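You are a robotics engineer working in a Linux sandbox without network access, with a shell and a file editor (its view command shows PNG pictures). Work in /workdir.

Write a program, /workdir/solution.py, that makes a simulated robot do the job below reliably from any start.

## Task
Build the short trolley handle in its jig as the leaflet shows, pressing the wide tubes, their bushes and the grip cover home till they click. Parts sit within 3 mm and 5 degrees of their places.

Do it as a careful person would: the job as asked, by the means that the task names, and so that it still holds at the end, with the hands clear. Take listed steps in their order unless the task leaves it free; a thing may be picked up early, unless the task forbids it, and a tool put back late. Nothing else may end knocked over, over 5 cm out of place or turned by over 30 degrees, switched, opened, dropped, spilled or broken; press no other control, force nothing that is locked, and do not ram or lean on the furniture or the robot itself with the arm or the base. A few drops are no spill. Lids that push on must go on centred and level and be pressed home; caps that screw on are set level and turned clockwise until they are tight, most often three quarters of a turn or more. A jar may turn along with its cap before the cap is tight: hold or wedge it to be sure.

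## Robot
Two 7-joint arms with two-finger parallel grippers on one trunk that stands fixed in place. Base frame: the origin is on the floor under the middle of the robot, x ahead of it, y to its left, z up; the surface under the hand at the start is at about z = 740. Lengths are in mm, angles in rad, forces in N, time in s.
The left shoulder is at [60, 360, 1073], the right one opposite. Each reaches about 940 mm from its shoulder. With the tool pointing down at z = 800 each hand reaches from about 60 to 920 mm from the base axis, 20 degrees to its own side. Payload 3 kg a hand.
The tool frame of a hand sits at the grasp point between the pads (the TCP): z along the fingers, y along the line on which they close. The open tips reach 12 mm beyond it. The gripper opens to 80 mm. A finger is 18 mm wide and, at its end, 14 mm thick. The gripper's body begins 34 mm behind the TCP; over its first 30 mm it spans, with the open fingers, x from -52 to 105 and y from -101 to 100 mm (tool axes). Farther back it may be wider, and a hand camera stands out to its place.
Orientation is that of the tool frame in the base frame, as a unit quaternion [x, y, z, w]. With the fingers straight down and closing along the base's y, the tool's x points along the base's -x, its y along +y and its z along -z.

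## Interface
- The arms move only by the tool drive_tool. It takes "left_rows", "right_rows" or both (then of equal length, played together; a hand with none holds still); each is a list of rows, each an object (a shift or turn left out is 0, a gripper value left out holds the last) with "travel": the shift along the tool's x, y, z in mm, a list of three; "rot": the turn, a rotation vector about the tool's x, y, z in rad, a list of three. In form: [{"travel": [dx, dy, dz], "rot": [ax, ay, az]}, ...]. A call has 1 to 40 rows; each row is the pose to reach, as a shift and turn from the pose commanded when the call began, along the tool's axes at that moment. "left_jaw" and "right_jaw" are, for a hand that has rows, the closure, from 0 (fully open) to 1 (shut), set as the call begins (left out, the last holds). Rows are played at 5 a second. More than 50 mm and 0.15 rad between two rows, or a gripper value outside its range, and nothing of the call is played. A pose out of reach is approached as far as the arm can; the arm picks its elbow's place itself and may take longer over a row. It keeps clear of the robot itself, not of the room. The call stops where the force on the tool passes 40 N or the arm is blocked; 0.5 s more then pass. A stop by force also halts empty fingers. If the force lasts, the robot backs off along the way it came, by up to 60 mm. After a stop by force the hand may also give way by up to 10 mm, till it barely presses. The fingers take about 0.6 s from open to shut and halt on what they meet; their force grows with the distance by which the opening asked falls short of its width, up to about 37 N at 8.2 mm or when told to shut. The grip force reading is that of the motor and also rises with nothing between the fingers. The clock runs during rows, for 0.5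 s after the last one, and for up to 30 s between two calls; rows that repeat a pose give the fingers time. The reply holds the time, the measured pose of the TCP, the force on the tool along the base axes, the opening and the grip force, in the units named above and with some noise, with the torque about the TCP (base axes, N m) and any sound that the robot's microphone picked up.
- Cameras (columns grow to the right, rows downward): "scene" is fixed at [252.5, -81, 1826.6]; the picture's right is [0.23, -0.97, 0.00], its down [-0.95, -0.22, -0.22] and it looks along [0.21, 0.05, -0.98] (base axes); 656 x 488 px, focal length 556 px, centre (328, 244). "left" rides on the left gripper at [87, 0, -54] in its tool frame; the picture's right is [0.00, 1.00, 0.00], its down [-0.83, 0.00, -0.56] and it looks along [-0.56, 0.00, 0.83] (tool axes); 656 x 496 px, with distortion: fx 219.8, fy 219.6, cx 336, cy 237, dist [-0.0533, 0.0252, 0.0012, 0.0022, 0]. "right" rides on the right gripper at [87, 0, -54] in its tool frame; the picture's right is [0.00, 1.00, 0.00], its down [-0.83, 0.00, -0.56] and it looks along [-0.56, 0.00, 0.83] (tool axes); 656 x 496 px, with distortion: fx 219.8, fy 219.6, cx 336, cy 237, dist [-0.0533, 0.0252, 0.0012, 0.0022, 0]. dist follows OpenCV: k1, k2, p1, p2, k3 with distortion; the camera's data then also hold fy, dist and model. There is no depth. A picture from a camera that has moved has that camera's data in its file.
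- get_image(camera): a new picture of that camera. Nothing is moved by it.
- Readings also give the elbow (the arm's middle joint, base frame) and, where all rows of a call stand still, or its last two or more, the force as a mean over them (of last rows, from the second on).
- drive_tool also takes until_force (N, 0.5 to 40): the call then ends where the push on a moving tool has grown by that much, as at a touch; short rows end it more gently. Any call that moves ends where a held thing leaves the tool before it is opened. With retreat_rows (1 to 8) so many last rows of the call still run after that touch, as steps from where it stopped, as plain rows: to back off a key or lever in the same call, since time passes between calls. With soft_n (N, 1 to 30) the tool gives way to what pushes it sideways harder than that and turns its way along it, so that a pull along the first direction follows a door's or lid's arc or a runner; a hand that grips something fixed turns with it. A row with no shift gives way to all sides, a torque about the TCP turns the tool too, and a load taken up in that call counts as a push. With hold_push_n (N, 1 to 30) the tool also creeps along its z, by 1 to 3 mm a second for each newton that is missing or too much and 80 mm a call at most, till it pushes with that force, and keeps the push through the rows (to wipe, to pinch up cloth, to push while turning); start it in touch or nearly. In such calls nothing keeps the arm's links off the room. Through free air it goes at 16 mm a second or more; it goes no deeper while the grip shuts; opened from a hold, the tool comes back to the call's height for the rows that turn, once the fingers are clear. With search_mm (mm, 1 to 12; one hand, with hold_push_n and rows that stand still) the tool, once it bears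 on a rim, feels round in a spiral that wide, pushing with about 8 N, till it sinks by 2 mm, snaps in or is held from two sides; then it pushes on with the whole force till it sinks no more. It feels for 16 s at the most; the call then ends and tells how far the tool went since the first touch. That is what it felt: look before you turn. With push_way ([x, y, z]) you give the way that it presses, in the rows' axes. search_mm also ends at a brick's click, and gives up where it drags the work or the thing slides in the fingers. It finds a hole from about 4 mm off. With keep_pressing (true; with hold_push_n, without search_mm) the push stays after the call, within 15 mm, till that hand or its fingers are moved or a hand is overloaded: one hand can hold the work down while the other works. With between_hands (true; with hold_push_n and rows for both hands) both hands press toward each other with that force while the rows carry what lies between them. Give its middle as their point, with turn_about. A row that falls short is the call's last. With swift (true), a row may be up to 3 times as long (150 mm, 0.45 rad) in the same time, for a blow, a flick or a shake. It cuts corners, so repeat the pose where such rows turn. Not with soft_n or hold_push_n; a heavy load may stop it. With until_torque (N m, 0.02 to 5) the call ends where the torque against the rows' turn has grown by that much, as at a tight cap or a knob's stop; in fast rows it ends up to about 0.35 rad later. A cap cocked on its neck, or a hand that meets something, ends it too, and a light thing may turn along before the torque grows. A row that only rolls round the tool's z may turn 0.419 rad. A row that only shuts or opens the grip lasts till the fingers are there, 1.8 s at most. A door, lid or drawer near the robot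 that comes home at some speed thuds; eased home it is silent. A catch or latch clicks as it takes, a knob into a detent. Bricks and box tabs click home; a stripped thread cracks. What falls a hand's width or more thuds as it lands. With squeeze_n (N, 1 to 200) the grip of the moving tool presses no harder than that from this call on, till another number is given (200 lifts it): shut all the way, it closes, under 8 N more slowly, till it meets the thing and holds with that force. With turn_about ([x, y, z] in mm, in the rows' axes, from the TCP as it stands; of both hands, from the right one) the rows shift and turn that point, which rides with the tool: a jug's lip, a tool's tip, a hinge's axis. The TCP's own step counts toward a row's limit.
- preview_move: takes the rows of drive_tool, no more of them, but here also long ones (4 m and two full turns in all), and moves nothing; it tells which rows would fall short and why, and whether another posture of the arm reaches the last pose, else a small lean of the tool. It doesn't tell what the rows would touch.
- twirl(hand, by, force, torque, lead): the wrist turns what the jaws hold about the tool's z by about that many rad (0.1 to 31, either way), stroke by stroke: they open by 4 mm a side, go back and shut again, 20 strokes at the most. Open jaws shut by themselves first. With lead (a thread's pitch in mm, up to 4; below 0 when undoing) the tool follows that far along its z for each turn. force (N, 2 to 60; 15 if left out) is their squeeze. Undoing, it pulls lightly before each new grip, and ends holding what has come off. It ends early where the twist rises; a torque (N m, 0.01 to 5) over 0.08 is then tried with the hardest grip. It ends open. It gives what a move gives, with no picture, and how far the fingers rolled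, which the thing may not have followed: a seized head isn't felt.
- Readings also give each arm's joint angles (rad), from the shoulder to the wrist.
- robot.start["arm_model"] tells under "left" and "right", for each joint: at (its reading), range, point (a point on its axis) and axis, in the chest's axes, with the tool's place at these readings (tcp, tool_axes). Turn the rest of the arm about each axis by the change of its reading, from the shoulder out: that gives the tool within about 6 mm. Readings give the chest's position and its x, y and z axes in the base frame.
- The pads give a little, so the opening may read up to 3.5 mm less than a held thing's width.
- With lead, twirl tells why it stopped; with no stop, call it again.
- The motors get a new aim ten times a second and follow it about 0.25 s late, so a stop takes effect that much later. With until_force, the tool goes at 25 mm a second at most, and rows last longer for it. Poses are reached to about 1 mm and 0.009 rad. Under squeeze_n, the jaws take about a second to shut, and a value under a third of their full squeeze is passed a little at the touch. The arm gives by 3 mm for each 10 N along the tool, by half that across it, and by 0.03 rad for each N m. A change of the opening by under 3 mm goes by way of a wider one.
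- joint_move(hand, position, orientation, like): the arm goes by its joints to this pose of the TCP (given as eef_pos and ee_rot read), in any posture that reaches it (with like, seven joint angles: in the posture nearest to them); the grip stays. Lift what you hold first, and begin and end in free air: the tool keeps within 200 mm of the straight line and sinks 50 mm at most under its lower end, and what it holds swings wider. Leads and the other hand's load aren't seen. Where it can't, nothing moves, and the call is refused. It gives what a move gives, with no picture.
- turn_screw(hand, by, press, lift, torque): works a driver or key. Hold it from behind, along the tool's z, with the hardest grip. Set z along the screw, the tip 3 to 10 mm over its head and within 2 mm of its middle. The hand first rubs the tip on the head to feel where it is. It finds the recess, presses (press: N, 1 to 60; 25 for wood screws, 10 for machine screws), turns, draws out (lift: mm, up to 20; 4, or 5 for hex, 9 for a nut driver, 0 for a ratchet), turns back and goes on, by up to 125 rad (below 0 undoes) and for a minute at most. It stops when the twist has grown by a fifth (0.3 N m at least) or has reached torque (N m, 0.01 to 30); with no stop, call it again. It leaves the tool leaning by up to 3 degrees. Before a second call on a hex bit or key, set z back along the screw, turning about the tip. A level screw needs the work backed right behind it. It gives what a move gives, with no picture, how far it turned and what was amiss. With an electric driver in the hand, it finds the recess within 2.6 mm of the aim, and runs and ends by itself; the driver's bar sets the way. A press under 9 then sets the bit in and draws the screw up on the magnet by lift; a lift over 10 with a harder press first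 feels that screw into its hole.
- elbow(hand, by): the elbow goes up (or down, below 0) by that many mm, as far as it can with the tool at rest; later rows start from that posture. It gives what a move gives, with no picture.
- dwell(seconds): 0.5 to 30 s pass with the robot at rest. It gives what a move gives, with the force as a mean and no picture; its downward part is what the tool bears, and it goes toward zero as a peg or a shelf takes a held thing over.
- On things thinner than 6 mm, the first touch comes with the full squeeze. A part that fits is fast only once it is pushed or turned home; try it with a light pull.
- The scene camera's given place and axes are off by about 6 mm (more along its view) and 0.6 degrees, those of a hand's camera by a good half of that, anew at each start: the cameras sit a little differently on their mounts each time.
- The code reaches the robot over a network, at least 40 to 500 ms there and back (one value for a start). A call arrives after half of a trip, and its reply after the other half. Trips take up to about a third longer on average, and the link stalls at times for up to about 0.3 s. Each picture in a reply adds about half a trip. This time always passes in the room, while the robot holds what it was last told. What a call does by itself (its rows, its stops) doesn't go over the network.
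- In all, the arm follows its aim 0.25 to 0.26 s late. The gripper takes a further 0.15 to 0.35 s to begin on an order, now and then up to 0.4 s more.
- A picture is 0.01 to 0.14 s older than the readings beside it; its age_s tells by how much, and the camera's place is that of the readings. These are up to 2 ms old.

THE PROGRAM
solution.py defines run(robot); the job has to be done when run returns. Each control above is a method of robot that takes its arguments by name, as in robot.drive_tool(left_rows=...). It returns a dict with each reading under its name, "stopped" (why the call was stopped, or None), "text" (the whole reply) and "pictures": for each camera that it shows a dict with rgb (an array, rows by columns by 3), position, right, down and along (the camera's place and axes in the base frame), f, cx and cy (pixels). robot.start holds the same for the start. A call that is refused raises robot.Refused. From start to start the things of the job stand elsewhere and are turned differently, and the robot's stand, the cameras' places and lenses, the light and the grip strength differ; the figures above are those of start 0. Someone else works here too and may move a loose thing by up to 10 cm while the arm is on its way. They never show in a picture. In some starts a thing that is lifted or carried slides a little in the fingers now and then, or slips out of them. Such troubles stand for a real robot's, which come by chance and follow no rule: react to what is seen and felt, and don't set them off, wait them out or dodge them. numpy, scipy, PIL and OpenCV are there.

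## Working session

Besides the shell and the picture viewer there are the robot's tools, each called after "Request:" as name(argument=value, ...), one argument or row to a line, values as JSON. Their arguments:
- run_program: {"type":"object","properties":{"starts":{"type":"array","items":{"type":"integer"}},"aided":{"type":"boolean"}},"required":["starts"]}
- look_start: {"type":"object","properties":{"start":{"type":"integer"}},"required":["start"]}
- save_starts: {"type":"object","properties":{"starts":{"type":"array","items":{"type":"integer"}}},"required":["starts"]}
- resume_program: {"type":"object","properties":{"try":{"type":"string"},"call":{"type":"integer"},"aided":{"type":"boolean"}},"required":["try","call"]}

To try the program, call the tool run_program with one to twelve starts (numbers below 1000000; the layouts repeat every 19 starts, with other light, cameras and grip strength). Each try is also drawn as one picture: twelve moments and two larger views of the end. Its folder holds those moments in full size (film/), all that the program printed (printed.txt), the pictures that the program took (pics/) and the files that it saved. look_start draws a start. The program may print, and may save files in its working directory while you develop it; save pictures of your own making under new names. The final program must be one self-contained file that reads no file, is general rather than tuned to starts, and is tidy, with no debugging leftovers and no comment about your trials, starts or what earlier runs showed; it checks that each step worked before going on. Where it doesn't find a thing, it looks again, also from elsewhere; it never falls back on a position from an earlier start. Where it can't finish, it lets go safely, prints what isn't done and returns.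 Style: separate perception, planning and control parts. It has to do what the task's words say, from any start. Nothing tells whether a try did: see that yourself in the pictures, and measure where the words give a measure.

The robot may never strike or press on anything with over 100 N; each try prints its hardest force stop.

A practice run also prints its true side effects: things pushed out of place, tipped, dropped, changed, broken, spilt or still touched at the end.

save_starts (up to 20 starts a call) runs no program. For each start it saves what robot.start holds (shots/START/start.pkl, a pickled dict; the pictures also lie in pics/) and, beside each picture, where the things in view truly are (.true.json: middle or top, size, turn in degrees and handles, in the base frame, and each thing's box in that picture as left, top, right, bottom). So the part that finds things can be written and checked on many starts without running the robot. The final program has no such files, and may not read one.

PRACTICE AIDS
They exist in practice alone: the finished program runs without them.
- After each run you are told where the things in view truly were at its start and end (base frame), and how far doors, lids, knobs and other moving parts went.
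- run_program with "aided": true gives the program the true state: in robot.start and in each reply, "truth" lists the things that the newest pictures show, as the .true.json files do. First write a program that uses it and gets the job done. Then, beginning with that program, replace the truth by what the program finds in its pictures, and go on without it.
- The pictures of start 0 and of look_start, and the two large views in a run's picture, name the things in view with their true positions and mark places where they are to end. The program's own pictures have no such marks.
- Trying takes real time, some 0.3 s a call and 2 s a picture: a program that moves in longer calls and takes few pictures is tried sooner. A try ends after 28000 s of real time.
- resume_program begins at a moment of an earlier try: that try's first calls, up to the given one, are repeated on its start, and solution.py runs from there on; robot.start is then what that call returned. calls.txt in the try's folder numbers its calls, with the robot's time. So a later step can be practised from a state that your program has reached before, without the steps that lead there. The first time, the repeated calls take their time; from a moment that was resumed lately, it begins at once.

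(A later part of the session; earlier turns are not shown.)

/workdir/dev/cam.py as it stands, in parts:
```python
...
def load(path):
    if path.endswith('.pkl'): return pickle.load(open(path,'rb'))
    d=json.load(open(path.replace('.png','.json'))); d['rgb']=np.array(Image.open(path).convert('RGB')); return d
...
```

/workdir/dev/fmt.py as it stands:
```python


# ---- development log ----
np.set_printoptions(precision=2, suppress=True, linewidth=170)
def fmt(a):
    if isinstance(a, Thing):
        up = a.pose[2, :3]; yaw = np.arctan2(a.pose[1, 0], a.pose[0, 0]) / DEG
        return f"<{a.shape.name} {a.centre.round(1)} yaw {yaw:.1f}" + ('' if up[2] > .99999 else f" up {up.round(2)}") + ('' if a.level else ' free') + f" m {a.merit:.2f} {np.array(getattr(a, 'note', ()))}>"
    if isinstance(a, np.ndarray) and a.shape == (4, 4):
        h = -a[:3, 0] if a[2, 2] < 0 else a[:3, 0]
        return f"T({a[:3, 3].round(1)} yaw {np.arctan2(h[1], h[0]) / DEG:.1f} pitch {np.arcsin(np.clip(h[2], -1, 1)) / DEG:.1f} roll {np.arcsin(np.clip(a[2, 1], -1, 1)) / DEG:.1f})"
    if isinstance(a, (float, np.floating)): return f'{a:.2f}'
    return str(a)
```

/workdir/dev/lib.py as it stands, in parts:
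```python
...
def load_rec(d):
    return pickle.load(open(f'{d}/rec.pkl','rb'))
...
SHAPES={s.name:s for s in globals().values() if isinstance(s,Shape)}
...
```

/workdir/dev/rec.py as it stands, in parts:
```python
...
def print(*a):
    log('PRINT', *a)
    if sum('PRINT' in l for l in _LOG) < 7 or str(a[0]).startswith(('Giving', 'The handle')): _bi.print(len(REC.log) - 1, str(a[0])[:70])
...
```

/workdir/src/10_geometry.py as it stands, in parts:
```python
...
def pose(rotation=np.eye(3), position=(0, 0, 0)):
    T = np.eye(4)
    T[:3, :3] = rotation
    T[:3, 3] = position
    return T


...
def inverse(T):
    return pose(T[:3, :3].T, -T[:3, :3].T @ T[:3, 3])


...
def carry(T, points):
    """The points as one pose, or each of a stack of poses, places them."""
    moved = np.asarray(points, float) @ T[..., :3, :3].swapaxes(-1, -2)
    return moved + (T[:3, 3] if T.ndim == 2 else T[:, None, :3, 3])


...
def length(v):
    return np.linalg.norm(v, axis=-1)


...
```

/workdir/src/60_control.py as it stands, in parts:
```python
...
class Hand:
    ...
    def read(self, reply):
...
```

```bash
cd /workdir && cat > dev/inhand.py <<'EOF'
"""true pose of the held part in the tool frame, per call (aided runs)"""
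exec(open('/workdir/dev/lib.py').read())
for d in sys.argv[1:]:
    rec=load_rec(d); last={}
    print(d)
    for k,(n,kw,r) in enumerate(rec):
        if not isinstance(r,dict) or 'left_eef_pos' not in r or not r.get('truth'): continue
        for s in('left','right'):
            if f'{s}_rows' not in kw: continue
            T=pose(Rotation.from_quat(r[s+'_ee_rot']).as_matrix(),r[s+'_eef_pos'])
            if r[s+'_grasp_force']<10 or r[s+'_grip_width']<2: 
                if s in last: print('  ',last.pop(s)[1],f'..{k}')
                continue
            c=[(length(carry(inverse(T),t['centre'])*[1,3,.6]),t) for t in r['truth'] if t['name'] in SHAPES and (s not in last or t['name']==last[s][2])]
            if not c: continue
            t=min(c,key=lambda c:c[0])[1]; p=carry(inverse(T),t['centre'])
            if s not in last: last[s]=[p,f"{k} {s[0]} {t['name']} {p.round(1)} t{t['tilt']}",t['name']]
            elif length(p-last[s][0])>1.8: last[s][0]=p; last[s][1]+=f" |{k} {p.round(1)} t{t['tilt']}"
EOF
python dev/inhand.py runs/017_start[0-3] | cut -c1-260; python - <<'EOF'
import pickle
r=pickle.load(open('/workdir/runs/017_start0/rec.pkl','rb'))
print(r[100][2]['truth'][0]); print(r[100][2]['text'][:1500])
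EOF
```

```text
runs/017_start0
   74 l foot bracket [1.6 0.  1.3] t0 ..89
   113 r wide tube [ 0.9  0.3 11.3] t0 ..191
runs/017_start1
   76 l foot bracket [ 0.  -0.6  1.9] t0 ..85
   107 l wide tube [-0.4  0.2 11. ] t0 ..261
   276 l wide tube [16.2  0.7 25.6] t90 ..294
   312 l guide bush [ 0.6  0.3 11.7] t0 ..320
   350 l guide bush [ 0.5  0.  12.5] t0 ..658
runs/017_start2
   91 l foot bracket [19.7 -0.3  3.4] t0 ..106
   134 r wide tube [ 0.1  0.4 11. ] t0 ..151
   181 l wide tube [ 1.   0.3 11.4] t0 ..255
   349 l wide tube [ 1.1 -0.2 11.3] t0 ..779
   806 l guide bush [ 1.4  0.8 11.6] t0 ..811
   832 l guide bush [ 0.6 -0.  12.5] t0 ..837
   860 l guide bush [ 0.6  0.3 12.4] t0 ..865
   894 l guide bush [ 0.5  0.2 11.7] t0 ..899
   918 l guide bush [ 0.7 -0.1 12.6] t0 ..923
   945 l guide bush [ 0.9 -0.4 12. ] t0 ..950
   972 l guide bush [ 0.3 -0.2 12.2] t0 ..977
   1005 l guide bush [ 0.9  0.2 12.4] t0 ..1010
   1034 l guide bush [ 0.7  0.3 12.4] t0 ..1039
   1064 l guide bush [ 0.7 -0.  12.3] t0 ..1069
runs/017_start3
   79 l foot bracket [-61.4  -0.1  12.1] t0 ..141
   163 r wide tube [ 0.4 -0.2 11. ] t0 ..185
   204 l wide tube [ 2.9  0.2 11.3] t1 ..217
   241 l guide bush [ 1.4 -0.3 12.6] t1 ..275
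   315 r guide bush [2.7 0.3 0.1] t45 ..339
   364 l guide bush [-0.2  0.4 11.7] t1 |366 [-0.3 -0.2 14.8] t1 ..785
   807 r narrow tube [ 1.5 -0.1 51.4] t0 ..825
{'name': 'foot bracket', 'centre': [535.0, 0.0, 767.0], 'size': [190.0, 40.0, 34.0], 'yaw': -90.0, 'tilt': 0, 'foot_top_z': [750.0, 784.0]}
clock: 228.0
left_eef_pos: [358.8, 520.8, 1043.5]
left_ee_rot: [0.003, 1.0, 0.001, -0.002]
left_ft_force: [1.3, 0.5, -0.3]
left_torque: [-0.01, 0.04, 0.02]
left_grip_width: 48.4
left_grasp_force: 0.2
left_joint angles: [-0.545, -0.634, 0.051, 2.74, 0.031, 1.035, -0.524]
left_elbow: [-38.7, 293.7, 1376.6]
right_eef_pos: [627.1, -129.8, 844.0]
right_ee_rot: [-0.385, 0.923, -0.001, -0.003]
right_ft_force: [0.6, -0.2, 0.0]
right_torque: [-0.03, -0.02, -0.02]
right_grip_width: 35.8
right_grasp_force: 0.0
right_joint angles: [0.972, 0.621, -0.609, 1.955, 0.517, 0.731, -0.737]
right_elbow: [235.8, -187.5, 1289.9]
right joints allow a turn about the tool's z of: [3.142, -3.84]
chest position: [0.0, -0.0, 1073.1]
chest axes: [[1.0, 0.0, 0.0], [0.0, 1.0, 0.0], [0.0, 0.0, 1.0]]
```

```bash
cd /workdir && grep -v '    ?' runs/017_start0/log.txt | awk '$1>=60 && $1<=135' | cut -c1-230
```

```text
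  60    . look left
  60 update <foot bracket [417.  266.2 756.8] yaw 83.6 m 0.80 [0.96 0.11 0.75]> moved [-0.46 -0.36  0.  ] last 0.80 (np.float64(0.96), np.float64(0.11), np.float64(0.75))
  61    . 158s l 1 T([473.4 193.4 871.4] yaw -120.0 pitch -0.1 roll -0.1) e [ 0.1 -1.6  0.3] F [-0.2  0.   0. ] w 56.30 {'left_jaw': 0.3}  
  62    . 160s l 5 T([416.1 266.5 784.7] yaw -96.3 pitch 0.1 roll -0.4) e [-0.9  0.3 -1.7] F [-0.2  0.7  0.4] w 56.30   
  63    . 161s l 2 T([416.  266.4 797. ] yaw -96.3 pitch -0.1 roll 0.1) e [-1.   0.2 -0.6] F [ 0.3 -0.4  0.6] w 56.30 {'until_force': 6}  
  64    . 162s l 2 T([415.1 266.3 798.1] yaw -96.3 pitch -0.1 roll 0.1) e [-1.9  0.1  0.5] F [ 0.1 -0.2  0.8] w 56.30   
  65    . 163s l 1 T([417.2 265.5 799.3] yaw -96.3 pitch -0.1 roll 0.1) e [ 0.2 -0.7  1.7] F [-1.   0.1 -0.5] w 56.30   
  66    . 164s l 1 T([417.7 266.3 797.9] yaw -96.5 pitch -0.1 roll 0.1) e [0.7 0.1 0.3] F [-0.4  0.  -0.1] w 56.30   
  67    . 166s l 1 T([416.6 266.5 797.1] yaw -96.5 pitch -0.1 roll 0.1) e [-0.4  0.3 -0.5] F [-0.1  0.5 -0.3] w 56.30   
  68    . 167s l 1 T([416.8 266.6 797.2] yaw -96.5 pitch 0.1 roll -0.4) e [-0.2  0.4 -0.4] F [ 0.4 -0.5  0.4] w 56.30   
  69    . look left
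  69 update <foot bracket [417.7 266.5 756.8] yaw 83.7 m 0.72 [0.86 0.03 0.62]> moved [0.68 0.36 0.  ] last 0.73 (np.float64(0.73), np.float64(0.0), np.float64(0.74))
  70    . 169s l 2 T([417.8 266.6 791.6] yaw -96.5 pitch 0.1 roll -0.4) e [0.1 0.1 0. ] F [-0.3  0.2  0.4] w 56.30   
  71    . 171s l 7 T([416.6 267.  758. ] yaw -96.5 pitch 0.4 roll 0.3) e [-1.1  0.5 -0.4] F [-1.   0.   0.3] w 56.30 {'until_force': 5}  
  72    . 172s l 2 T([418.2 267.5 758.5] yaw -96.5 pitch -0.0 roll 0.0) e [0.5 1.  0.1] F [-0.3 -0.4 -0.3] w 56.30   
  73    . 174s l 1 T([417.5 266.3 758. ] yaw -96.3 pitch -0.1 roll 0.1) e [-0.2 -0.2 -0.4] F [-0.6  0.  -0.3] w 56.30   
  74    . 176s l 1 T([417.8 266.4 758.3] yaw -96.3 pitch -0.2 roll -0.0) e [ 0.2 -0.   0. ] F [-0.  -0.1  0.2] w 39.30 {'left_jaw': 1.0}  
  75    . 178s l 5 T([418.5 266.1 782.2] yaw -96.3 pitch -0.2 roll -0.0) e [ 0.8 -0.3 -0.1] F [ 0.5  0.8 -1.4] w 39.30 {'until_force': 15}  
  76    . 182s l 16 T([532.6   1.1 873.2] yaw -89.9 pitch -0.0 roll -0.2) e [-1.9  2.3 -2.8] F [-0.2  0.2 -0.3] w 39.30   
  77    . look left
  77 grasp [-0.37  0.    0.31] 0.32 [0.85 0.33 0.12] [2.01 1.45 0.3 ] 0.36 [0.87 0.36 0.21] 
  78    . 187s l 17 T([535.6  -2.1 780.5] yaw -89.4 pitch 0.5 roll -0.2) e [ 1.1 -1.2  1.5] F [ 0.3  0.4 -1.1] w 39.30 {'until_force': 4}  
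  79    . 189s l 2 T([535.7  -2.  776.8] yaw -89.8 pitch 0.5 roll -0.2) e [ 1.2 -1.1  0.8] F [-0.3  0.6 -0.4] w 39.30   
  80    . 190s l 1 T([535.5  -2.1 777.3] yaw -90.0 pitch -0.2 roll 0.2) e [ 1.  -1.2  1.3] F [-0.2 -0.2 -1.2] w 39.30   
  81    . 191s l 1 T([534.6  -1.2 776.3] yaw -89.8 pitch 0.5 roll -0.2) e [ 0.1 -0.3  0.3] F [-1.   0.5 -1.2] w 39.30   
  82    . 192s l 1 T([534.8  -0.  776.5] yaw -89.4 pitch 0.4 roll 0.2) e [0.3 0.9 0.5] F [ 0.3  0.1 -1. ] w 39.30   
  83    . 193s l 1 T([534.2  -0.2 775.5] yaw -89.8 pitch 0.1 roll -0.1) e [-0.3  0.7 -0.5] F [ 0.4  0.2 -1.5] w 39.30   
  84    . 194s l 1 T([534.3  -0.2 775.6] yaw -89.8 pitch 0.1 roll -0.1) e [-0.2  0.7 -0.4] F [ 1.  -1.2 -1.3] w 39.30   
  85    . 196s l 1 T([534.6  -1.3 776.3] yaw -89.8 pitch 0.1 roll -0.1) e [ 0.1 -0.4  0.3] F [ 1.1  0.6 -1.1] w 39.30   
  86    . 197s l 4 T([534.7  -1.8 768.3] yaw -89.8 pitch 0.2 roll -0.0) e [ 0.2 -0.8  1.5] F [-0.2  0.6 -1.2] w 39.30 {'until_force': 3, 'soft_n': 2} stopped in row 4 (left hand): TOUCHch 
  86 probe [0. 0.] height 0.30 at [ 0.23 -0.92  0.3 ] clicks 0
  87    . 199s l 4 T([534.8  -1.7 768.3] yaw -89.8 pitch 0.2 roll -0.0) e [0.1 0.1 5.6] F [-0.6  0.4 -0.8] w 39.30 {'until_force': 8.0} stopped in row 3 (left hand): TOUCHch 
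  88    . 201s l 8 T([535.1  -2.  768.4] yaw -89.8 pitch 0.2 roll -0.0) e [ 0.3 -0.3 11.3] F [-1.5 -0.1  0.1] w 39.30 {'until_force': 16.0} stopped in row 5 (left hand): TOUCHch 
  88 pressed 0.40 clicks 0
  89    . 202s l 1 T([535.1  -2.  768.5] yaw -89.8 pitch 0.2 roll -0.0) e [0.  0.  0.1] F [-0.1  0.2 -0.4] w 48.40 {'left_jaw': 0.39}  
  90    . 204s l 4 T([535.2   0.3 807. ] yaw -89.8 pitch 0.1 roll -0.1) e [ 0.1  2.3 -1.4] F [0.  0.1 0.5] w 48.40   
  91    . look left
  92    . 208s l 10 T([565.1 -17.2 879.3] yaw -29.8 pitch -0.0 roll -0.4) e [-0.1 -0.5 -0.2] F [ 0.4  0.3 -0.2] w 48.40   
  93    . look left
  93 frame T([534.6  -1.7 740. ] yaw -89.8 pitch 0.0 roll 0.0)
  93 confirm <foot bracket [534.5  -1.7 767.1] yaw -89.7 up [ 0.   -0.01  1.  ] free m 0.78 [0.92 0.   0.65]> [-0.13 -0.01  0.26] 0.76 0.78
  93 options 0.30
  93 options 0.10
  93 PLAN right <wide tube [ 626.8 -130.7  780. ] yaw 42.6 m 0.61 [0.71 0.03 0.55]> cost 0.12 w 19.80 35.80 T([ 626.8 -130.7  791.2] yaw 42.6 pitch -0.0 roll 0.0) -> seat T([534.9 -71.7 817.2] yaw 90.2 pitch -0.0 roll 0.0)
  94    . 216s l 16 T([ 358.9  520.2 1043.5] yaw -0.3 pitch -0.1 roll -0.0) e [-1.1  0.2  3.5] F [-0.1  0.2 -0.2] w 48.40   
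  95    . 221s r 15 T([710.1 -97.7 889.3] yaw 90.1 pitch -0.2 roll 0.1) e [ 1.8 -1.3 -0.7] F [0.3 0.7 0. ] w 79.90   
  96    . look right
  96 update <wide tube [ 627.5 -130.   780. ] yaw 45.2 m 0.67 [0.77 0.01 0.57]> <wide tube [ 625.1 -129.1  777.3] yaw 45.4 up [-0.   -0.03  1.  ] free m 0.71 [0.87 0.   0.55]> moved [0.67 0.69 0.  ] last 0.67 (np.float64(0.77), np
  97    . 223s r 1 T([710.3 -97.9 889.6] yaw 90.0 pitch -0.2 roll 0.0) e [ 1.4 -1.1 -0.2] F [ 0.1 -0.1 -0. ] w 35.80 {'right_jaw': 0.55}  
  98    . 226s r 8 T([ 627.5 -130.3  849.7] yaw 45.2 pitch 0.4 roll 0.1) e [ 0.  -0.3 -1.3] F [0.1 0.4 0.2] w 35.80   
  99    . 227s r 1 T([ 627.2 -130.2  844.2] yaw 45.3 pitch 0.4 roll 0.1) e [-0.3 -0.2  0.2] F [0.9 0.7 0. ] w 35.80 {'until_force': 6}  
 100    . 228s r 2 T([ 627.1 -129.8  844. ] yaw 45.3 pitch -0.4 roll 0.0) e [-0.4  0.2  0. ] F [ 0.6 -0.2  0. ] w 35.80   
 101    . 229s r 1 T([ 627.2 -129.8  844.1] yaw 44.8 pitch 0.1 roll -0.3) e [-0.3  0.2  0.1] F [ 0.4 -0.1 -0.4] w 35.80   
 102    . look right
 102 update <wide tube [ 627.7 -130.   780. ] yaw 45.6 m 0.70 [0.87 0.   0.53]> <wide tube [ 627.7 -129.9  779.8] yaw 44.8 up [0.01 0.   1.  ] free m 0.70 [0.87 0.   0.54]> moved [ 0.25 -0.05  0.  ] last 0.71 (np.float64(0.94), np
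 103    . 231s r 2 T([ 627.3 -130.8  837.7] yaw 45.6 pitch 0.3 roll 0.0) e [-0.4 -0.8 -0.3] F [ 0.6  0.8 -1.3] w 35.80   
 104    . 232s r 1 T([ 627.1 -129.6  837.7] yaw 45.6 pitch -0.2 roll 0.2) e [-0.6  0.4 -0.3] F [-0.9  0.3  0.9] w 35.80   
 105    . 234s r 1 T([ 627.6 -130.1  838.4] yaw 45.6 pitch -0.2 roll 0.3) e [-0.1 -0.1  0.4] F [ 0.2 -0.6 -0.4] w 35.80   
 106    . 236s r 10 T([ 628.9 -130.1  791.3] yaw 45.6 pitch 0.1 roll -0.0) e [ 1.2 -0.1  0. ] F [ 0.4 -0.5  0.2] w 35.80 {'until_force': 5}  
 107    . 238s r 2 T([ 627.7 -129.3  791.3] yaw 45.6 pitch 0.1 roll -0.0) e [-0.   0.7  0. ] F [0.5 0.5 0.5] w 35.80   
 108    . 239s r 1 T([ 628.2 -130.5  792.3] yaw 45.6 pitch 0.1 roll -0.0) e [ 0.5 -0.5  1. ] F [ 0.4  0.1 -0.8] w 35.80   
 109    . 240s r 1 T([ 628.  -130.5  791.3] yaw 45.6 pitch 0.1 roll -0.0) e [ 0.3 -0.5  0. ] F [-0.2 -1.1 -0.2] w 35.80   
 110    . 241s r 1 T([ 628.  -130.5  791.4] yaw 45.6 pitch 0.1 roll -0.0) e [ 0.3 -0.5  0.1] F [-0.5  0.1 -0.5] w 35.80   
 111    . 242s r 1 T([ 627.8 -129.4  791.4] yaw 45.6 pitch 0.1 roll -0.0) e [0.1 0.6 0.1] F [-0.1 -1.2  0.9] w 35.80   
 112    . 244s r 1 T([ 628.  -129.5  791.4] yaw 45.1 pitch -0.4 roll 0.2) e [0.3 0.5 0.1] F [ 0.  -0.2  0.2] w 35.80   
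 113    . 245s r 1 T([ 627.9 -129.5  791.3] yaw 45.1 pitch -0.4 roll 0.2) e [0.1 0.4 0. ] F [-0.   0.  -0.1] w 19.30 {'right_jaw': 1.0}  
 114    . 247s r 5 T([ 626.7 -128.4  814.8] yaw 45.2 pitch -0.4 roll 0.2) e [-1.1  1.4 -0.5] F [ 0.3  0.3 -0.4] w 19.30 {'until_force': 15}  
 115    . 251s r 13 T([536.7 -69.5 908.8] yaw 90.3 pitch -0.8 roll 0.2) e [ 1.8  1.6 -0.6] F [ 0.  -0.1 -0.7] w 19.30   
 116    . look right
 116 grasp [-1.25 -0.   -0.3 ] 0.46 [0.95 0.44 0.41] [-3.31 -0.8   3.2 ] 0.58 [0.95 0.43 0.63] SLID
 117    . 255s r 12 T([536.1 -74.5 839.5] yaw 90.2 pitch 2.8 roll -0.0) e [ 1.2 -0.2 -0.9] F [ 0.2  1.  -0.4] w 19.30 {'until_force': 4}  
 118    . 256s r 2 T([535.1 -74.9 837.4] yaw 90.2 pitch 2.8 roll -0.0) e [ 0.2 -0.6 -0. ] F [-0.3 -0.2 -0.1] w 19.30   
 119    . 257s r 1 T([535.1 -73.8 837.3] yaw 90.3 pitch 2.8 roll -0.0) e [ 0.2  0.5 -0.1] F [ 0.8  1.  -0.5] w 19.30   
 120    . 258s r 1 T([535.1 -73.8 837.3] yaw 90.2 pitch 2.8 roll -0.0) e [ 0.2  0.5 -0.1] F [-0.6 -0.2 -0.2] w 19.30   
 121    . 260s r 1 T([533.4 -74.4 838.1] yaw 90.3 pitch 2.8 roll -0.0) e [-1.5 -0.1  0.7] F [-0.2  0.1 -0.5] w 19.30   
 122    . 261s r 1 T([534.9 -75.1 837.1] yaw 90.2 pitch 2.7 roll 0.1) e [-0.  -0.8 -0.3] F [ 0.5 -0.1 -0.3] w 19.30   
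 123    . 262s r 1 T([535.8 -74.9 837.3] yaw 90.2 pitch 2.8 roll -0.0) e [ 0.9 -0.6 -0.1] F [-1.4 -0.2 -0.3] w 19.30   
 124    . 263s r 1 T([535.4 -73.7 837.2] yaw 90.2 pitch 2.8 roll -0.0) e [ 0.5  0.6 -0.2] F [ 0.1 -0.3 -0.4] w 19.30   
 125    . 265s r 8 T([535.9 -73.1 834.2] yaw 90.2 pitch 2.8 roll -0.0) e [ 0.8  1.1 18.6] F [0.3 1.2 1.5] w 19.30 {'until_force': 3, 'soft_n': 2} stopped in row 4 (right hand): TOUCHc 
 125 probe [0. 0.] height 17.76 at [ 0.98  1.23 17.76] clicks 0
 126    . 266s r 1 T([535.  -73.4 838.3] yaw 90.3 pitch 2.7 roll 0.1) e [-0.9 -0.3  0.9] F [ 0.5 -0.1  0.4] w 19.30   
 127    . 267s r 2 T([534.6 -76.2 838.1] yaw 90.2 pitch 2.8 roll -0.0) e [-0.3 -0.3  0.7] F [ 0.6 -0.4  0.2] w 19.30   
 128    . 268s r 1 T([534.6 -76.5 837. ] yaw 90.2 pitch 2.7 roll 0.1) e [-0.3 -0.6 -0.4] F [ 1.   0.5 -0.1] w 19.30   
 129    . 269s r 1 T([534.5 -76.3 838. ] yaw 90.2 pitch 2.8 roll -0.0) e [-0.4 -0.4  0.6] F [ 0.7  0.  -0.5] w 19.30   
 130    . 270s r 1 T([534.5 -76.2 837.9] yaw 90.2 pitch 2.8 roll -0.0) e [-0.4 -0.3  0.5] F [-0.1  0.2 -0.6] w 19.30   
 131    . 272s r 1 T([535.6 -75.  836.5] yaw 90.2 pitch 2.8 roll -0.0) e [ 0.7  0.9 -0.9] F [-0.4  0.6 -1.3] w 19.30   
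 132    . 273s r 1 T([534.4 -75.3 836.8] yaw 90.2 pitch 2.8 roll -0.0) e [-0.5  0.6 -0.6] F [-0.6  0.2 -0.5] w 19.30   
 133    . 274s r 1 T([534.5 -75.5 837.7] yaw 90.2 pitch 2.8 roll -0.0) e [-0.4  0.4  0.3] F [-0.4  0.1 -0.2] w 19.30   
 134    . 275s r 8 T([534.3 -75.3 836. ] yaw 90.2 pitch 2.8 roll -0.0) e [-0.5  0.5 20.7] F [ 0.3  0.4 -0.1] w 19.30 {'until_force': 3, 'soft_n': 2} stopped in row 2 (right hand): TOUCHc 
 134 probe [ 0.01 -1.6 ] height 19.56 at [-0.62 -0.97 19.56] clicks 0
 135    . 276s r 1 T([533.5 -75.1 837.6] yaw 90.3 pitch 2.7 roll 0.1) e [-0.8  0.2  0.2] F [ 0.  -0.4 -0.4] w 19.30   
```

```bash
cd /workdir && grep -l search_mm dev/*.py; grep -n search_mm dev/*.py | cut -c1-250; ls runs | tr '\n' ' '; grep -l search_mm runs/*/calls.txt
```

```text
002_start1 004_start0 005_start0 006_start3 007_start3 008_start3 009_start3 010_start3 011_start0 012_start0 013_start0 014_start0 015_start0 015_start1 015_start2 015_start3 015_start4 015_start5 015_start6 015_start7 015_start8 015_start9 016_start10 016_start11 016_start12 016_start13 016_start14 016_start15 016_start16 016_start17 016_start18 017_start0 017_start1 017_start2 017_start3 
```

```bash
cd /workdir && for s in 1 3; do echo == $s; grep -v '    ?' runs/017_start$s/log.txt | grep -v '   \. ' | grep -E 'probe|grasp|PRINT|pressed|frame|confirm' | awk '$1<=400' | cut -c1-170 | head -60; done
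```

```text
== 1
  79 grasp [ 0.58 -0.   -0.82] 0.43 [0.91 0.22 0.17] [-0.6   1.99  0.75] 0.46 [0.91 0.27 0.27] 
  82 probe [0. 0.] height 0.91 at [-0.21 -0.37  0.91] clicks 0
  84 pressed 0.11 clicks 0
  86 PRINT foot bracket: stopped in row 2 (left hand): the held thing left the tool; the commanded pose is now the measured one
 110 grasp [-0.26  0.   -0.12] 0.63 [0.91 0.   0.34] [ 2.67  0.82 -4.5 ] 0.63 [0.9  0.   0.36] 
 115 probe [0. 0.] height 15.50 at [ 0.58 -0.74 15.5 ] clicks 0
 119 probe [-1.6 -0. ] height 15.90 at [-0.22 -0.14 15.9 ] clicks 0
 126 probe [1.6 0. ] height 16.00 at [ 1.29 -0.03 16.  ] clicks 0
 134 probe [-0.   1.6] height 16.60 at [ 0.29  0.46 16.6 ] clicks 0
 138 probe [ 0.  -1.6] height 16.10 at [-0.02 -1.55 16.1 ] clicks 0
 144 probe [-3.2 -0. ] height 18.10 at [-3.11  0.37 18.1 ] clicks 0
 147 probe [3.2 0. ] height 17.90 at [ 3.29 -0.03 17.9 ] clicks 0
 150 probe [-1.6  1.6] height 17.90 at [-1.61  1.87 17.9 ] clicks 0
 158 probe [ 1.6 -1.6] height 16.50 at [ 1.49 -1.74 16.5 ] clicks 0
 162 probe [-1.6 -1.6] height 17.60 at [-1.21 -1.33 17.6 ] clicks 0
 165 probe [1.6 1.6] height 18.00 at [ 1.49  1.87 18.  ] clicks 0
 166 PRINT wide tube: the part does not go in
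 168 grasp [ 0.02  0.   -0.05] 0.62 [0.91 0.   0.33] [ 2.69  1.1  -4.32] 0.62 [0.89 0.   0.35] 
 174 probe [0. 0.] height 15.89 at [ 0.81 -0.13 15.89] clicks 0
 179 probe [-1.6 -0. ] height 16.50 at [-0.49 -0.74 16.5 ] clicks 0
 186 probe [1.6 0. ] height 16.79 at [ 1.21  0.36 16.8 ] clicks 0
 195 probe [-0.   1.6] height 16.49 at [ 0.5   0.77 16.49] clicks 0
 198 probe [ 0.  -1.6] height 16.90 at [ 0.11 -1.54 16.9 ] clicks 0
 203 probe [-3.2 -0. ] height 17.90 at [-3.49 -0.24 17.9 ] clicks 0
 206 probe [3.2 0. ] height 18.00 at [ 3.51 -0.14 18.  ] clicks 0
 211 probe [-1.6  1.6] height 17.80 at [-1.29  1.46 17.8 ] clicks 0
 220 probe [ 1.6 -1.6] height 17.10 at [ 2.01 -1.14 17.1 ] clicks 0
 227 probe [-1.6 -1.6] height 17.60 at [-1.19 -1.94 17.6 ] clicks 0
 233 probe [1.6 1.6] height 18.00 at [ 1.51  2.16 18.  ] clicks 0
 234 PRINT wide tube: the part does not go in
 236 grasp [ 0.02  0.   -0.01] 0.62 [0.91 0.   0.32] [ 2.74  0.87 -4.14] 0.62 [0.89 0.   0.35] 
 239 probe [0. 0.] height 15.90 at [ 0.2  -0.24 15.9 ] clicks 0
 244 probe [-1.6 -0. ] height 16.00 at [-0.2  -0.24 16.  ] clicks 0
 247 probe [1.6 0. ] height 16.20 at [ 1.3   0.16 16.2 ] clicks 0
 250 probe [-0.   1.6] height 16.60 at [-0.4   0.96 16.6 ] clicks 0
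 259 probe [ 0.  -1.6] height 0.10 at [ 0.   -1.04  0.1 ] clicks 1
 260 pressed -0.00 clicks 1
 265 frame T([635.2 198.9 740. ] yaw -89.9 pitch 0.0 roll 0.0)
 265 confirm <wide tube [635.3 128.8 805.5] yaw -90.1 up [-0.    0.01  1.  ] free m 0.83 [0.96 0.   0.71]> [-0.03 -0.17 -0.51] 0.39 0.79
 279 grasp [-1.43 -0.03 -0.09] 0.45 [0.96 0.47 0.41] [-4.    1.02  4.64] 0.48 [0.96 0.46 0.46] 
 283 probe [0. 0.] height 16.82 at [-0.3  -0.   16.82] clicks 0
 286 probe [1.6 0. ] height 18.61 at [ 2.13  0.1  18.61] clicks 0
 292 probe [-1.6 -0. ] height 0.61 at [-1.17  0.5   0.61] clicks 1
 293 pressed 0.61 clicks 1
 298 frame T([635.4 199.4 740. ] yaw -89.8 pitch 0.0 roll 0.0)
 298 confirm <wide tube [635.5 269.5 805.4] yaw -89.4 free m 0.73 [0.97 0.18 0.66]> [ 0.29  0.04 -0.6 ] 0.51 0.65
 315 grasp [-0.4  -0.   -0.06] 0.42 [0.66 0.29 0.47] [ 5.62 -5.78 -5.29] 0.45 [0.54 0.15 0.5 ] 
 318 probe [0. 0.] height 0.30 at [0.5  0.08 0.3 ] clicks 1
 319 pressed 0.10 clicks 1
 324 frame T([635.5 198.9 740. ] yaw -89.9 pitch 0.0 roll 0.0)
 324 confirm <guide bush [635.6 129.1 849.1] yaw -89.5 up [-0.01 -0.    1.  ] free m 0.75 [0.76 0.   0.75]> [-0.04  0.14  0.16] 0.82 0.75
 353 grasp [-0.61  0.   -0.2 ] 0.57 [0.64 0.   0.5 ] [ 0.38  0.21 -5.45] 0.56 [0.63 0.   0.49] 
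 358 probe [0. 0.] height 6.10 at [ 0.49 -0.18  6.1 ] clicks 0
 365 probe [-1.6 -0. ] height 7.70 at [-1.17 -0.22  7.7 ] clicks 0
 368 probe [1.6 0. ] height 5.90 at [1.83 0.23 5.9 ] clicks 0
 377 probe [-0.   1.6] height 5.90 at [0.79 0.92 5.9 ] clicks 0
 383 probe [ 0.  -1.6] height 7.30 at [-0.16 -1.38  7.3 ] clicks 0
 386 probe [-3.2  -0.01] height 7.20 at [-2.51  0.02  7.2 ] clicks 0
 391 probe [3.2  0.01] height 7.30 at [ 3.39 -0.18  7.3 ] clicks 0
 394 probe [-1.6  1.6] height 7.60 at [-1.51  1.02  7.6 ] clicks 0
== 3
  82 grasp [ 0.75 -0.75  0.69] 0.63 [0.94 0.02 0.34] [-0.15  0.68  1.6 ] 0.66 [0.95 0.02 0.38] 
  87 probe [0. 0.] height 4.27 at [-0.28 -0.03  4.27] clicks 0
  94 probe [0.  1.6] height 5.33 at [0.46 1.55 5.33] clicks 0
  99 probe [-0.  -1.6] height 4.49 at [ 0.   -1.59  4.49] clicks 0
 104 probe [ 1.6 -0. ] height 6.46 at [ 1.4  -0.37  6.46] clicks 0
 110 probe [-1.6  0. ] height 3.80 at [-1.26 -0.15  3.8 ] clicks 0
 119 probe [0.01 3.2 ] height 5.49 at [-0.71  2.41  5.49] clicks 0
 125 probe [-0.01 -3.2 ] height 5.40 at [-0.53 -2.05  5.4 ] clicks 0
 130 probe [1.6 1.6] height 5.69 at [1.5  2.01 5.69] clicks 0
 134 probe [-1.6 -1.6] height 4.96 at [-1.06 -1.67  4.96] clicks 0
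 138 probe [-1.6  1.6] height 0.71 at [-0.9   1.09  0.71] clicks 0
 140 pressed 0.61 clicks 0
 145 frame T([535.7  -1.  740. ] yaw -90.0 pitch 0.0 roll 0.0)
 145 confirm <foot bracket [535.5  -1.1 766.4] yaw -90.0 up [ 0.   -0.01  1.  ] free m 0.83 [0.98 0.   0.67]> [-0.24 -0.14 -0.42] 0.85 0.81
 166 grasp [-0.53 -0.   -0.19] 0.49 [0.95 0.36 0.38] [-0.15  5.06 14.59] 0.48 [0.92 0.33 0.36] 
 175 probe [0. 0.] height 17.60 at [ 0.26 -0.31 17.6 ] clicks 0
 179 probe [-0.  -1.6] height 17.70 at [ 0.93 -2.38 17.7 ] clicks 0
 183 probe [0.  1.6] height 1.10 at [-0.22  1.41  1.1 ] clicks 0
 184 pressed -0.10 clicks 1
 189 frame T([535.6  -0.8 740. ] yaw -89.8 pitch 0.0 roll 0.0)
 189 confirm <wide tube [537.  -70.3 805.3] yaw -90.1 up [-0.01  0.03  1.  ] free m 0.77 [0.97 0.   0.57]> [ 1.14  0.44 -0.68] 1.88 0.81
 207 grasp [1.08 0.   0.32] 0.73 [0.92 0.   0.53] [-2.19  2.33  2.62] 0.79 [0.94 0.   0.64] SLID
 215 probe [0. 0.] height -0.42 at [ 0.41 -0.41 -0.42] clicks 0
 216 pressed -1.62 clicks 1
 221 frame T([534.9  -1.3 740. ] yaw -89.8 pitch 0.0 roll 0.0)
 221 confirm <wide tube [537.4  68.6 805.2] yaw -89.9 up [0.   0.09 1.  ] free m 0.68 [0.88 0.   0.48]> [ 2.7  -0.12 -0.78] 5.20 0.65
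 244 grasp [0.93 0.   0.  ] 0.49 [0.62 0.01 0.36] [ 3.96 -1.88 -2.64] 0.59 [0.59 0.   0.6 ] SLID
 244 PRINT guide bush: the part has slid in the fingers
 246 grasp [-0.02 -0.01 -0.13] 0.44 [0.6  0.27 0.55] [ 4.55 -4.78 -6.09] 0.53 [0.54 0.   0.52] SLID
 246 PRINT guide bush: the part has slid in the fingers
 248 grasp [0.04 0.01 0.06] 0.52 [0.57 0.   0.48] [-3.09  4.58 -4.29] 0.33 [0.67 0.4  0.39] 
 257 probe [0. 0.] height 12.60 at [ 0.77  0.54 12.6 ] clicks 0
 266 probe [-1.6  -0.01] height 11.19 at [-1.5   0.23 11.19] clicks 0
 273 probe [1.6  0.01] height 12.17 at [ 2.03  0.16 12.17] clicks 1
 274 pressed 11.75 clicks 1
 279 frame T([536.1  -1.9 740. ] yaw -89.8 pitch 0.0 roll 0.0)
 279 confirm <guide bush [535.7 -70.7 848.2] yaw -89.5 up [ 0.1  -0.03  0.99] free m -0.06 [-0.29  0.05  0.22]> [-0.6   1.16 -0.67] 5.96 -0.10
 279 PRINT guide bush: the part does not sit in its place
 292 PRINT guide bush: the part is not where it was
 318 grasp [-1.23  0.    0.05] 0.59 [0.81 0.04 0.4 ] [-0.18 -0.4   1.33] 0.61 [0.8  0.04 0.46] 
 325 probe [0. 0.] height 6.78 at [-0.23  0.3   6.78] clicks 0
 330 probe [ 0.01 -1.6 ] height 6.99 at [ 0.88 -1.62  6.99] clicks 0
 337 probe [-0.01  1.6 ] height 5.89 at [0.03 2.15 5.89] clicks 1
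 338 pressed 5.79 clicks 1
 343 frame T([536.4  -0.9 740. ] yaw -89.9 pitch 0.0 roll 0.0)
 343 confirm <guide bush [536.  -70.1 850.5] yaw -89.9 up [ 0.   -0.01  1.  ] free m 0.79 [0.76 0.   0.82]> [-0.58  0.81  1.57] 0.55 0.61
 368 grasp [-0.36 -0.   -0.08] 0.19 [0.54 0.48 0.31] [ 1.49  1.53 -1.  ] 0.50 [0.6  0.17 0.56] SLID
 375 probe [0. 0.] height 9.30 at [0.13 0.16 9.3 ] clicks 0
 381 probe [-1.6 -0. ] height 8.49 at [-1.38  0.21  8.49] clicks 0
 385 probe [1.6 0. ] height 9.40 at [2.03 0.16 9.4 ] clicks 0
 389 probe [-0.   1.6] height 9.40 at [0.03 1.86 9.4 ] clicks 0
 394 probe [ 0.  -1.6] height 9.80 at [ 0.33 -1.24  9.8 ] clicks 0
 400 probe [-3.2  -0.01] height 8.39 at [-2.48  0.11  8.39] clicks 0
```

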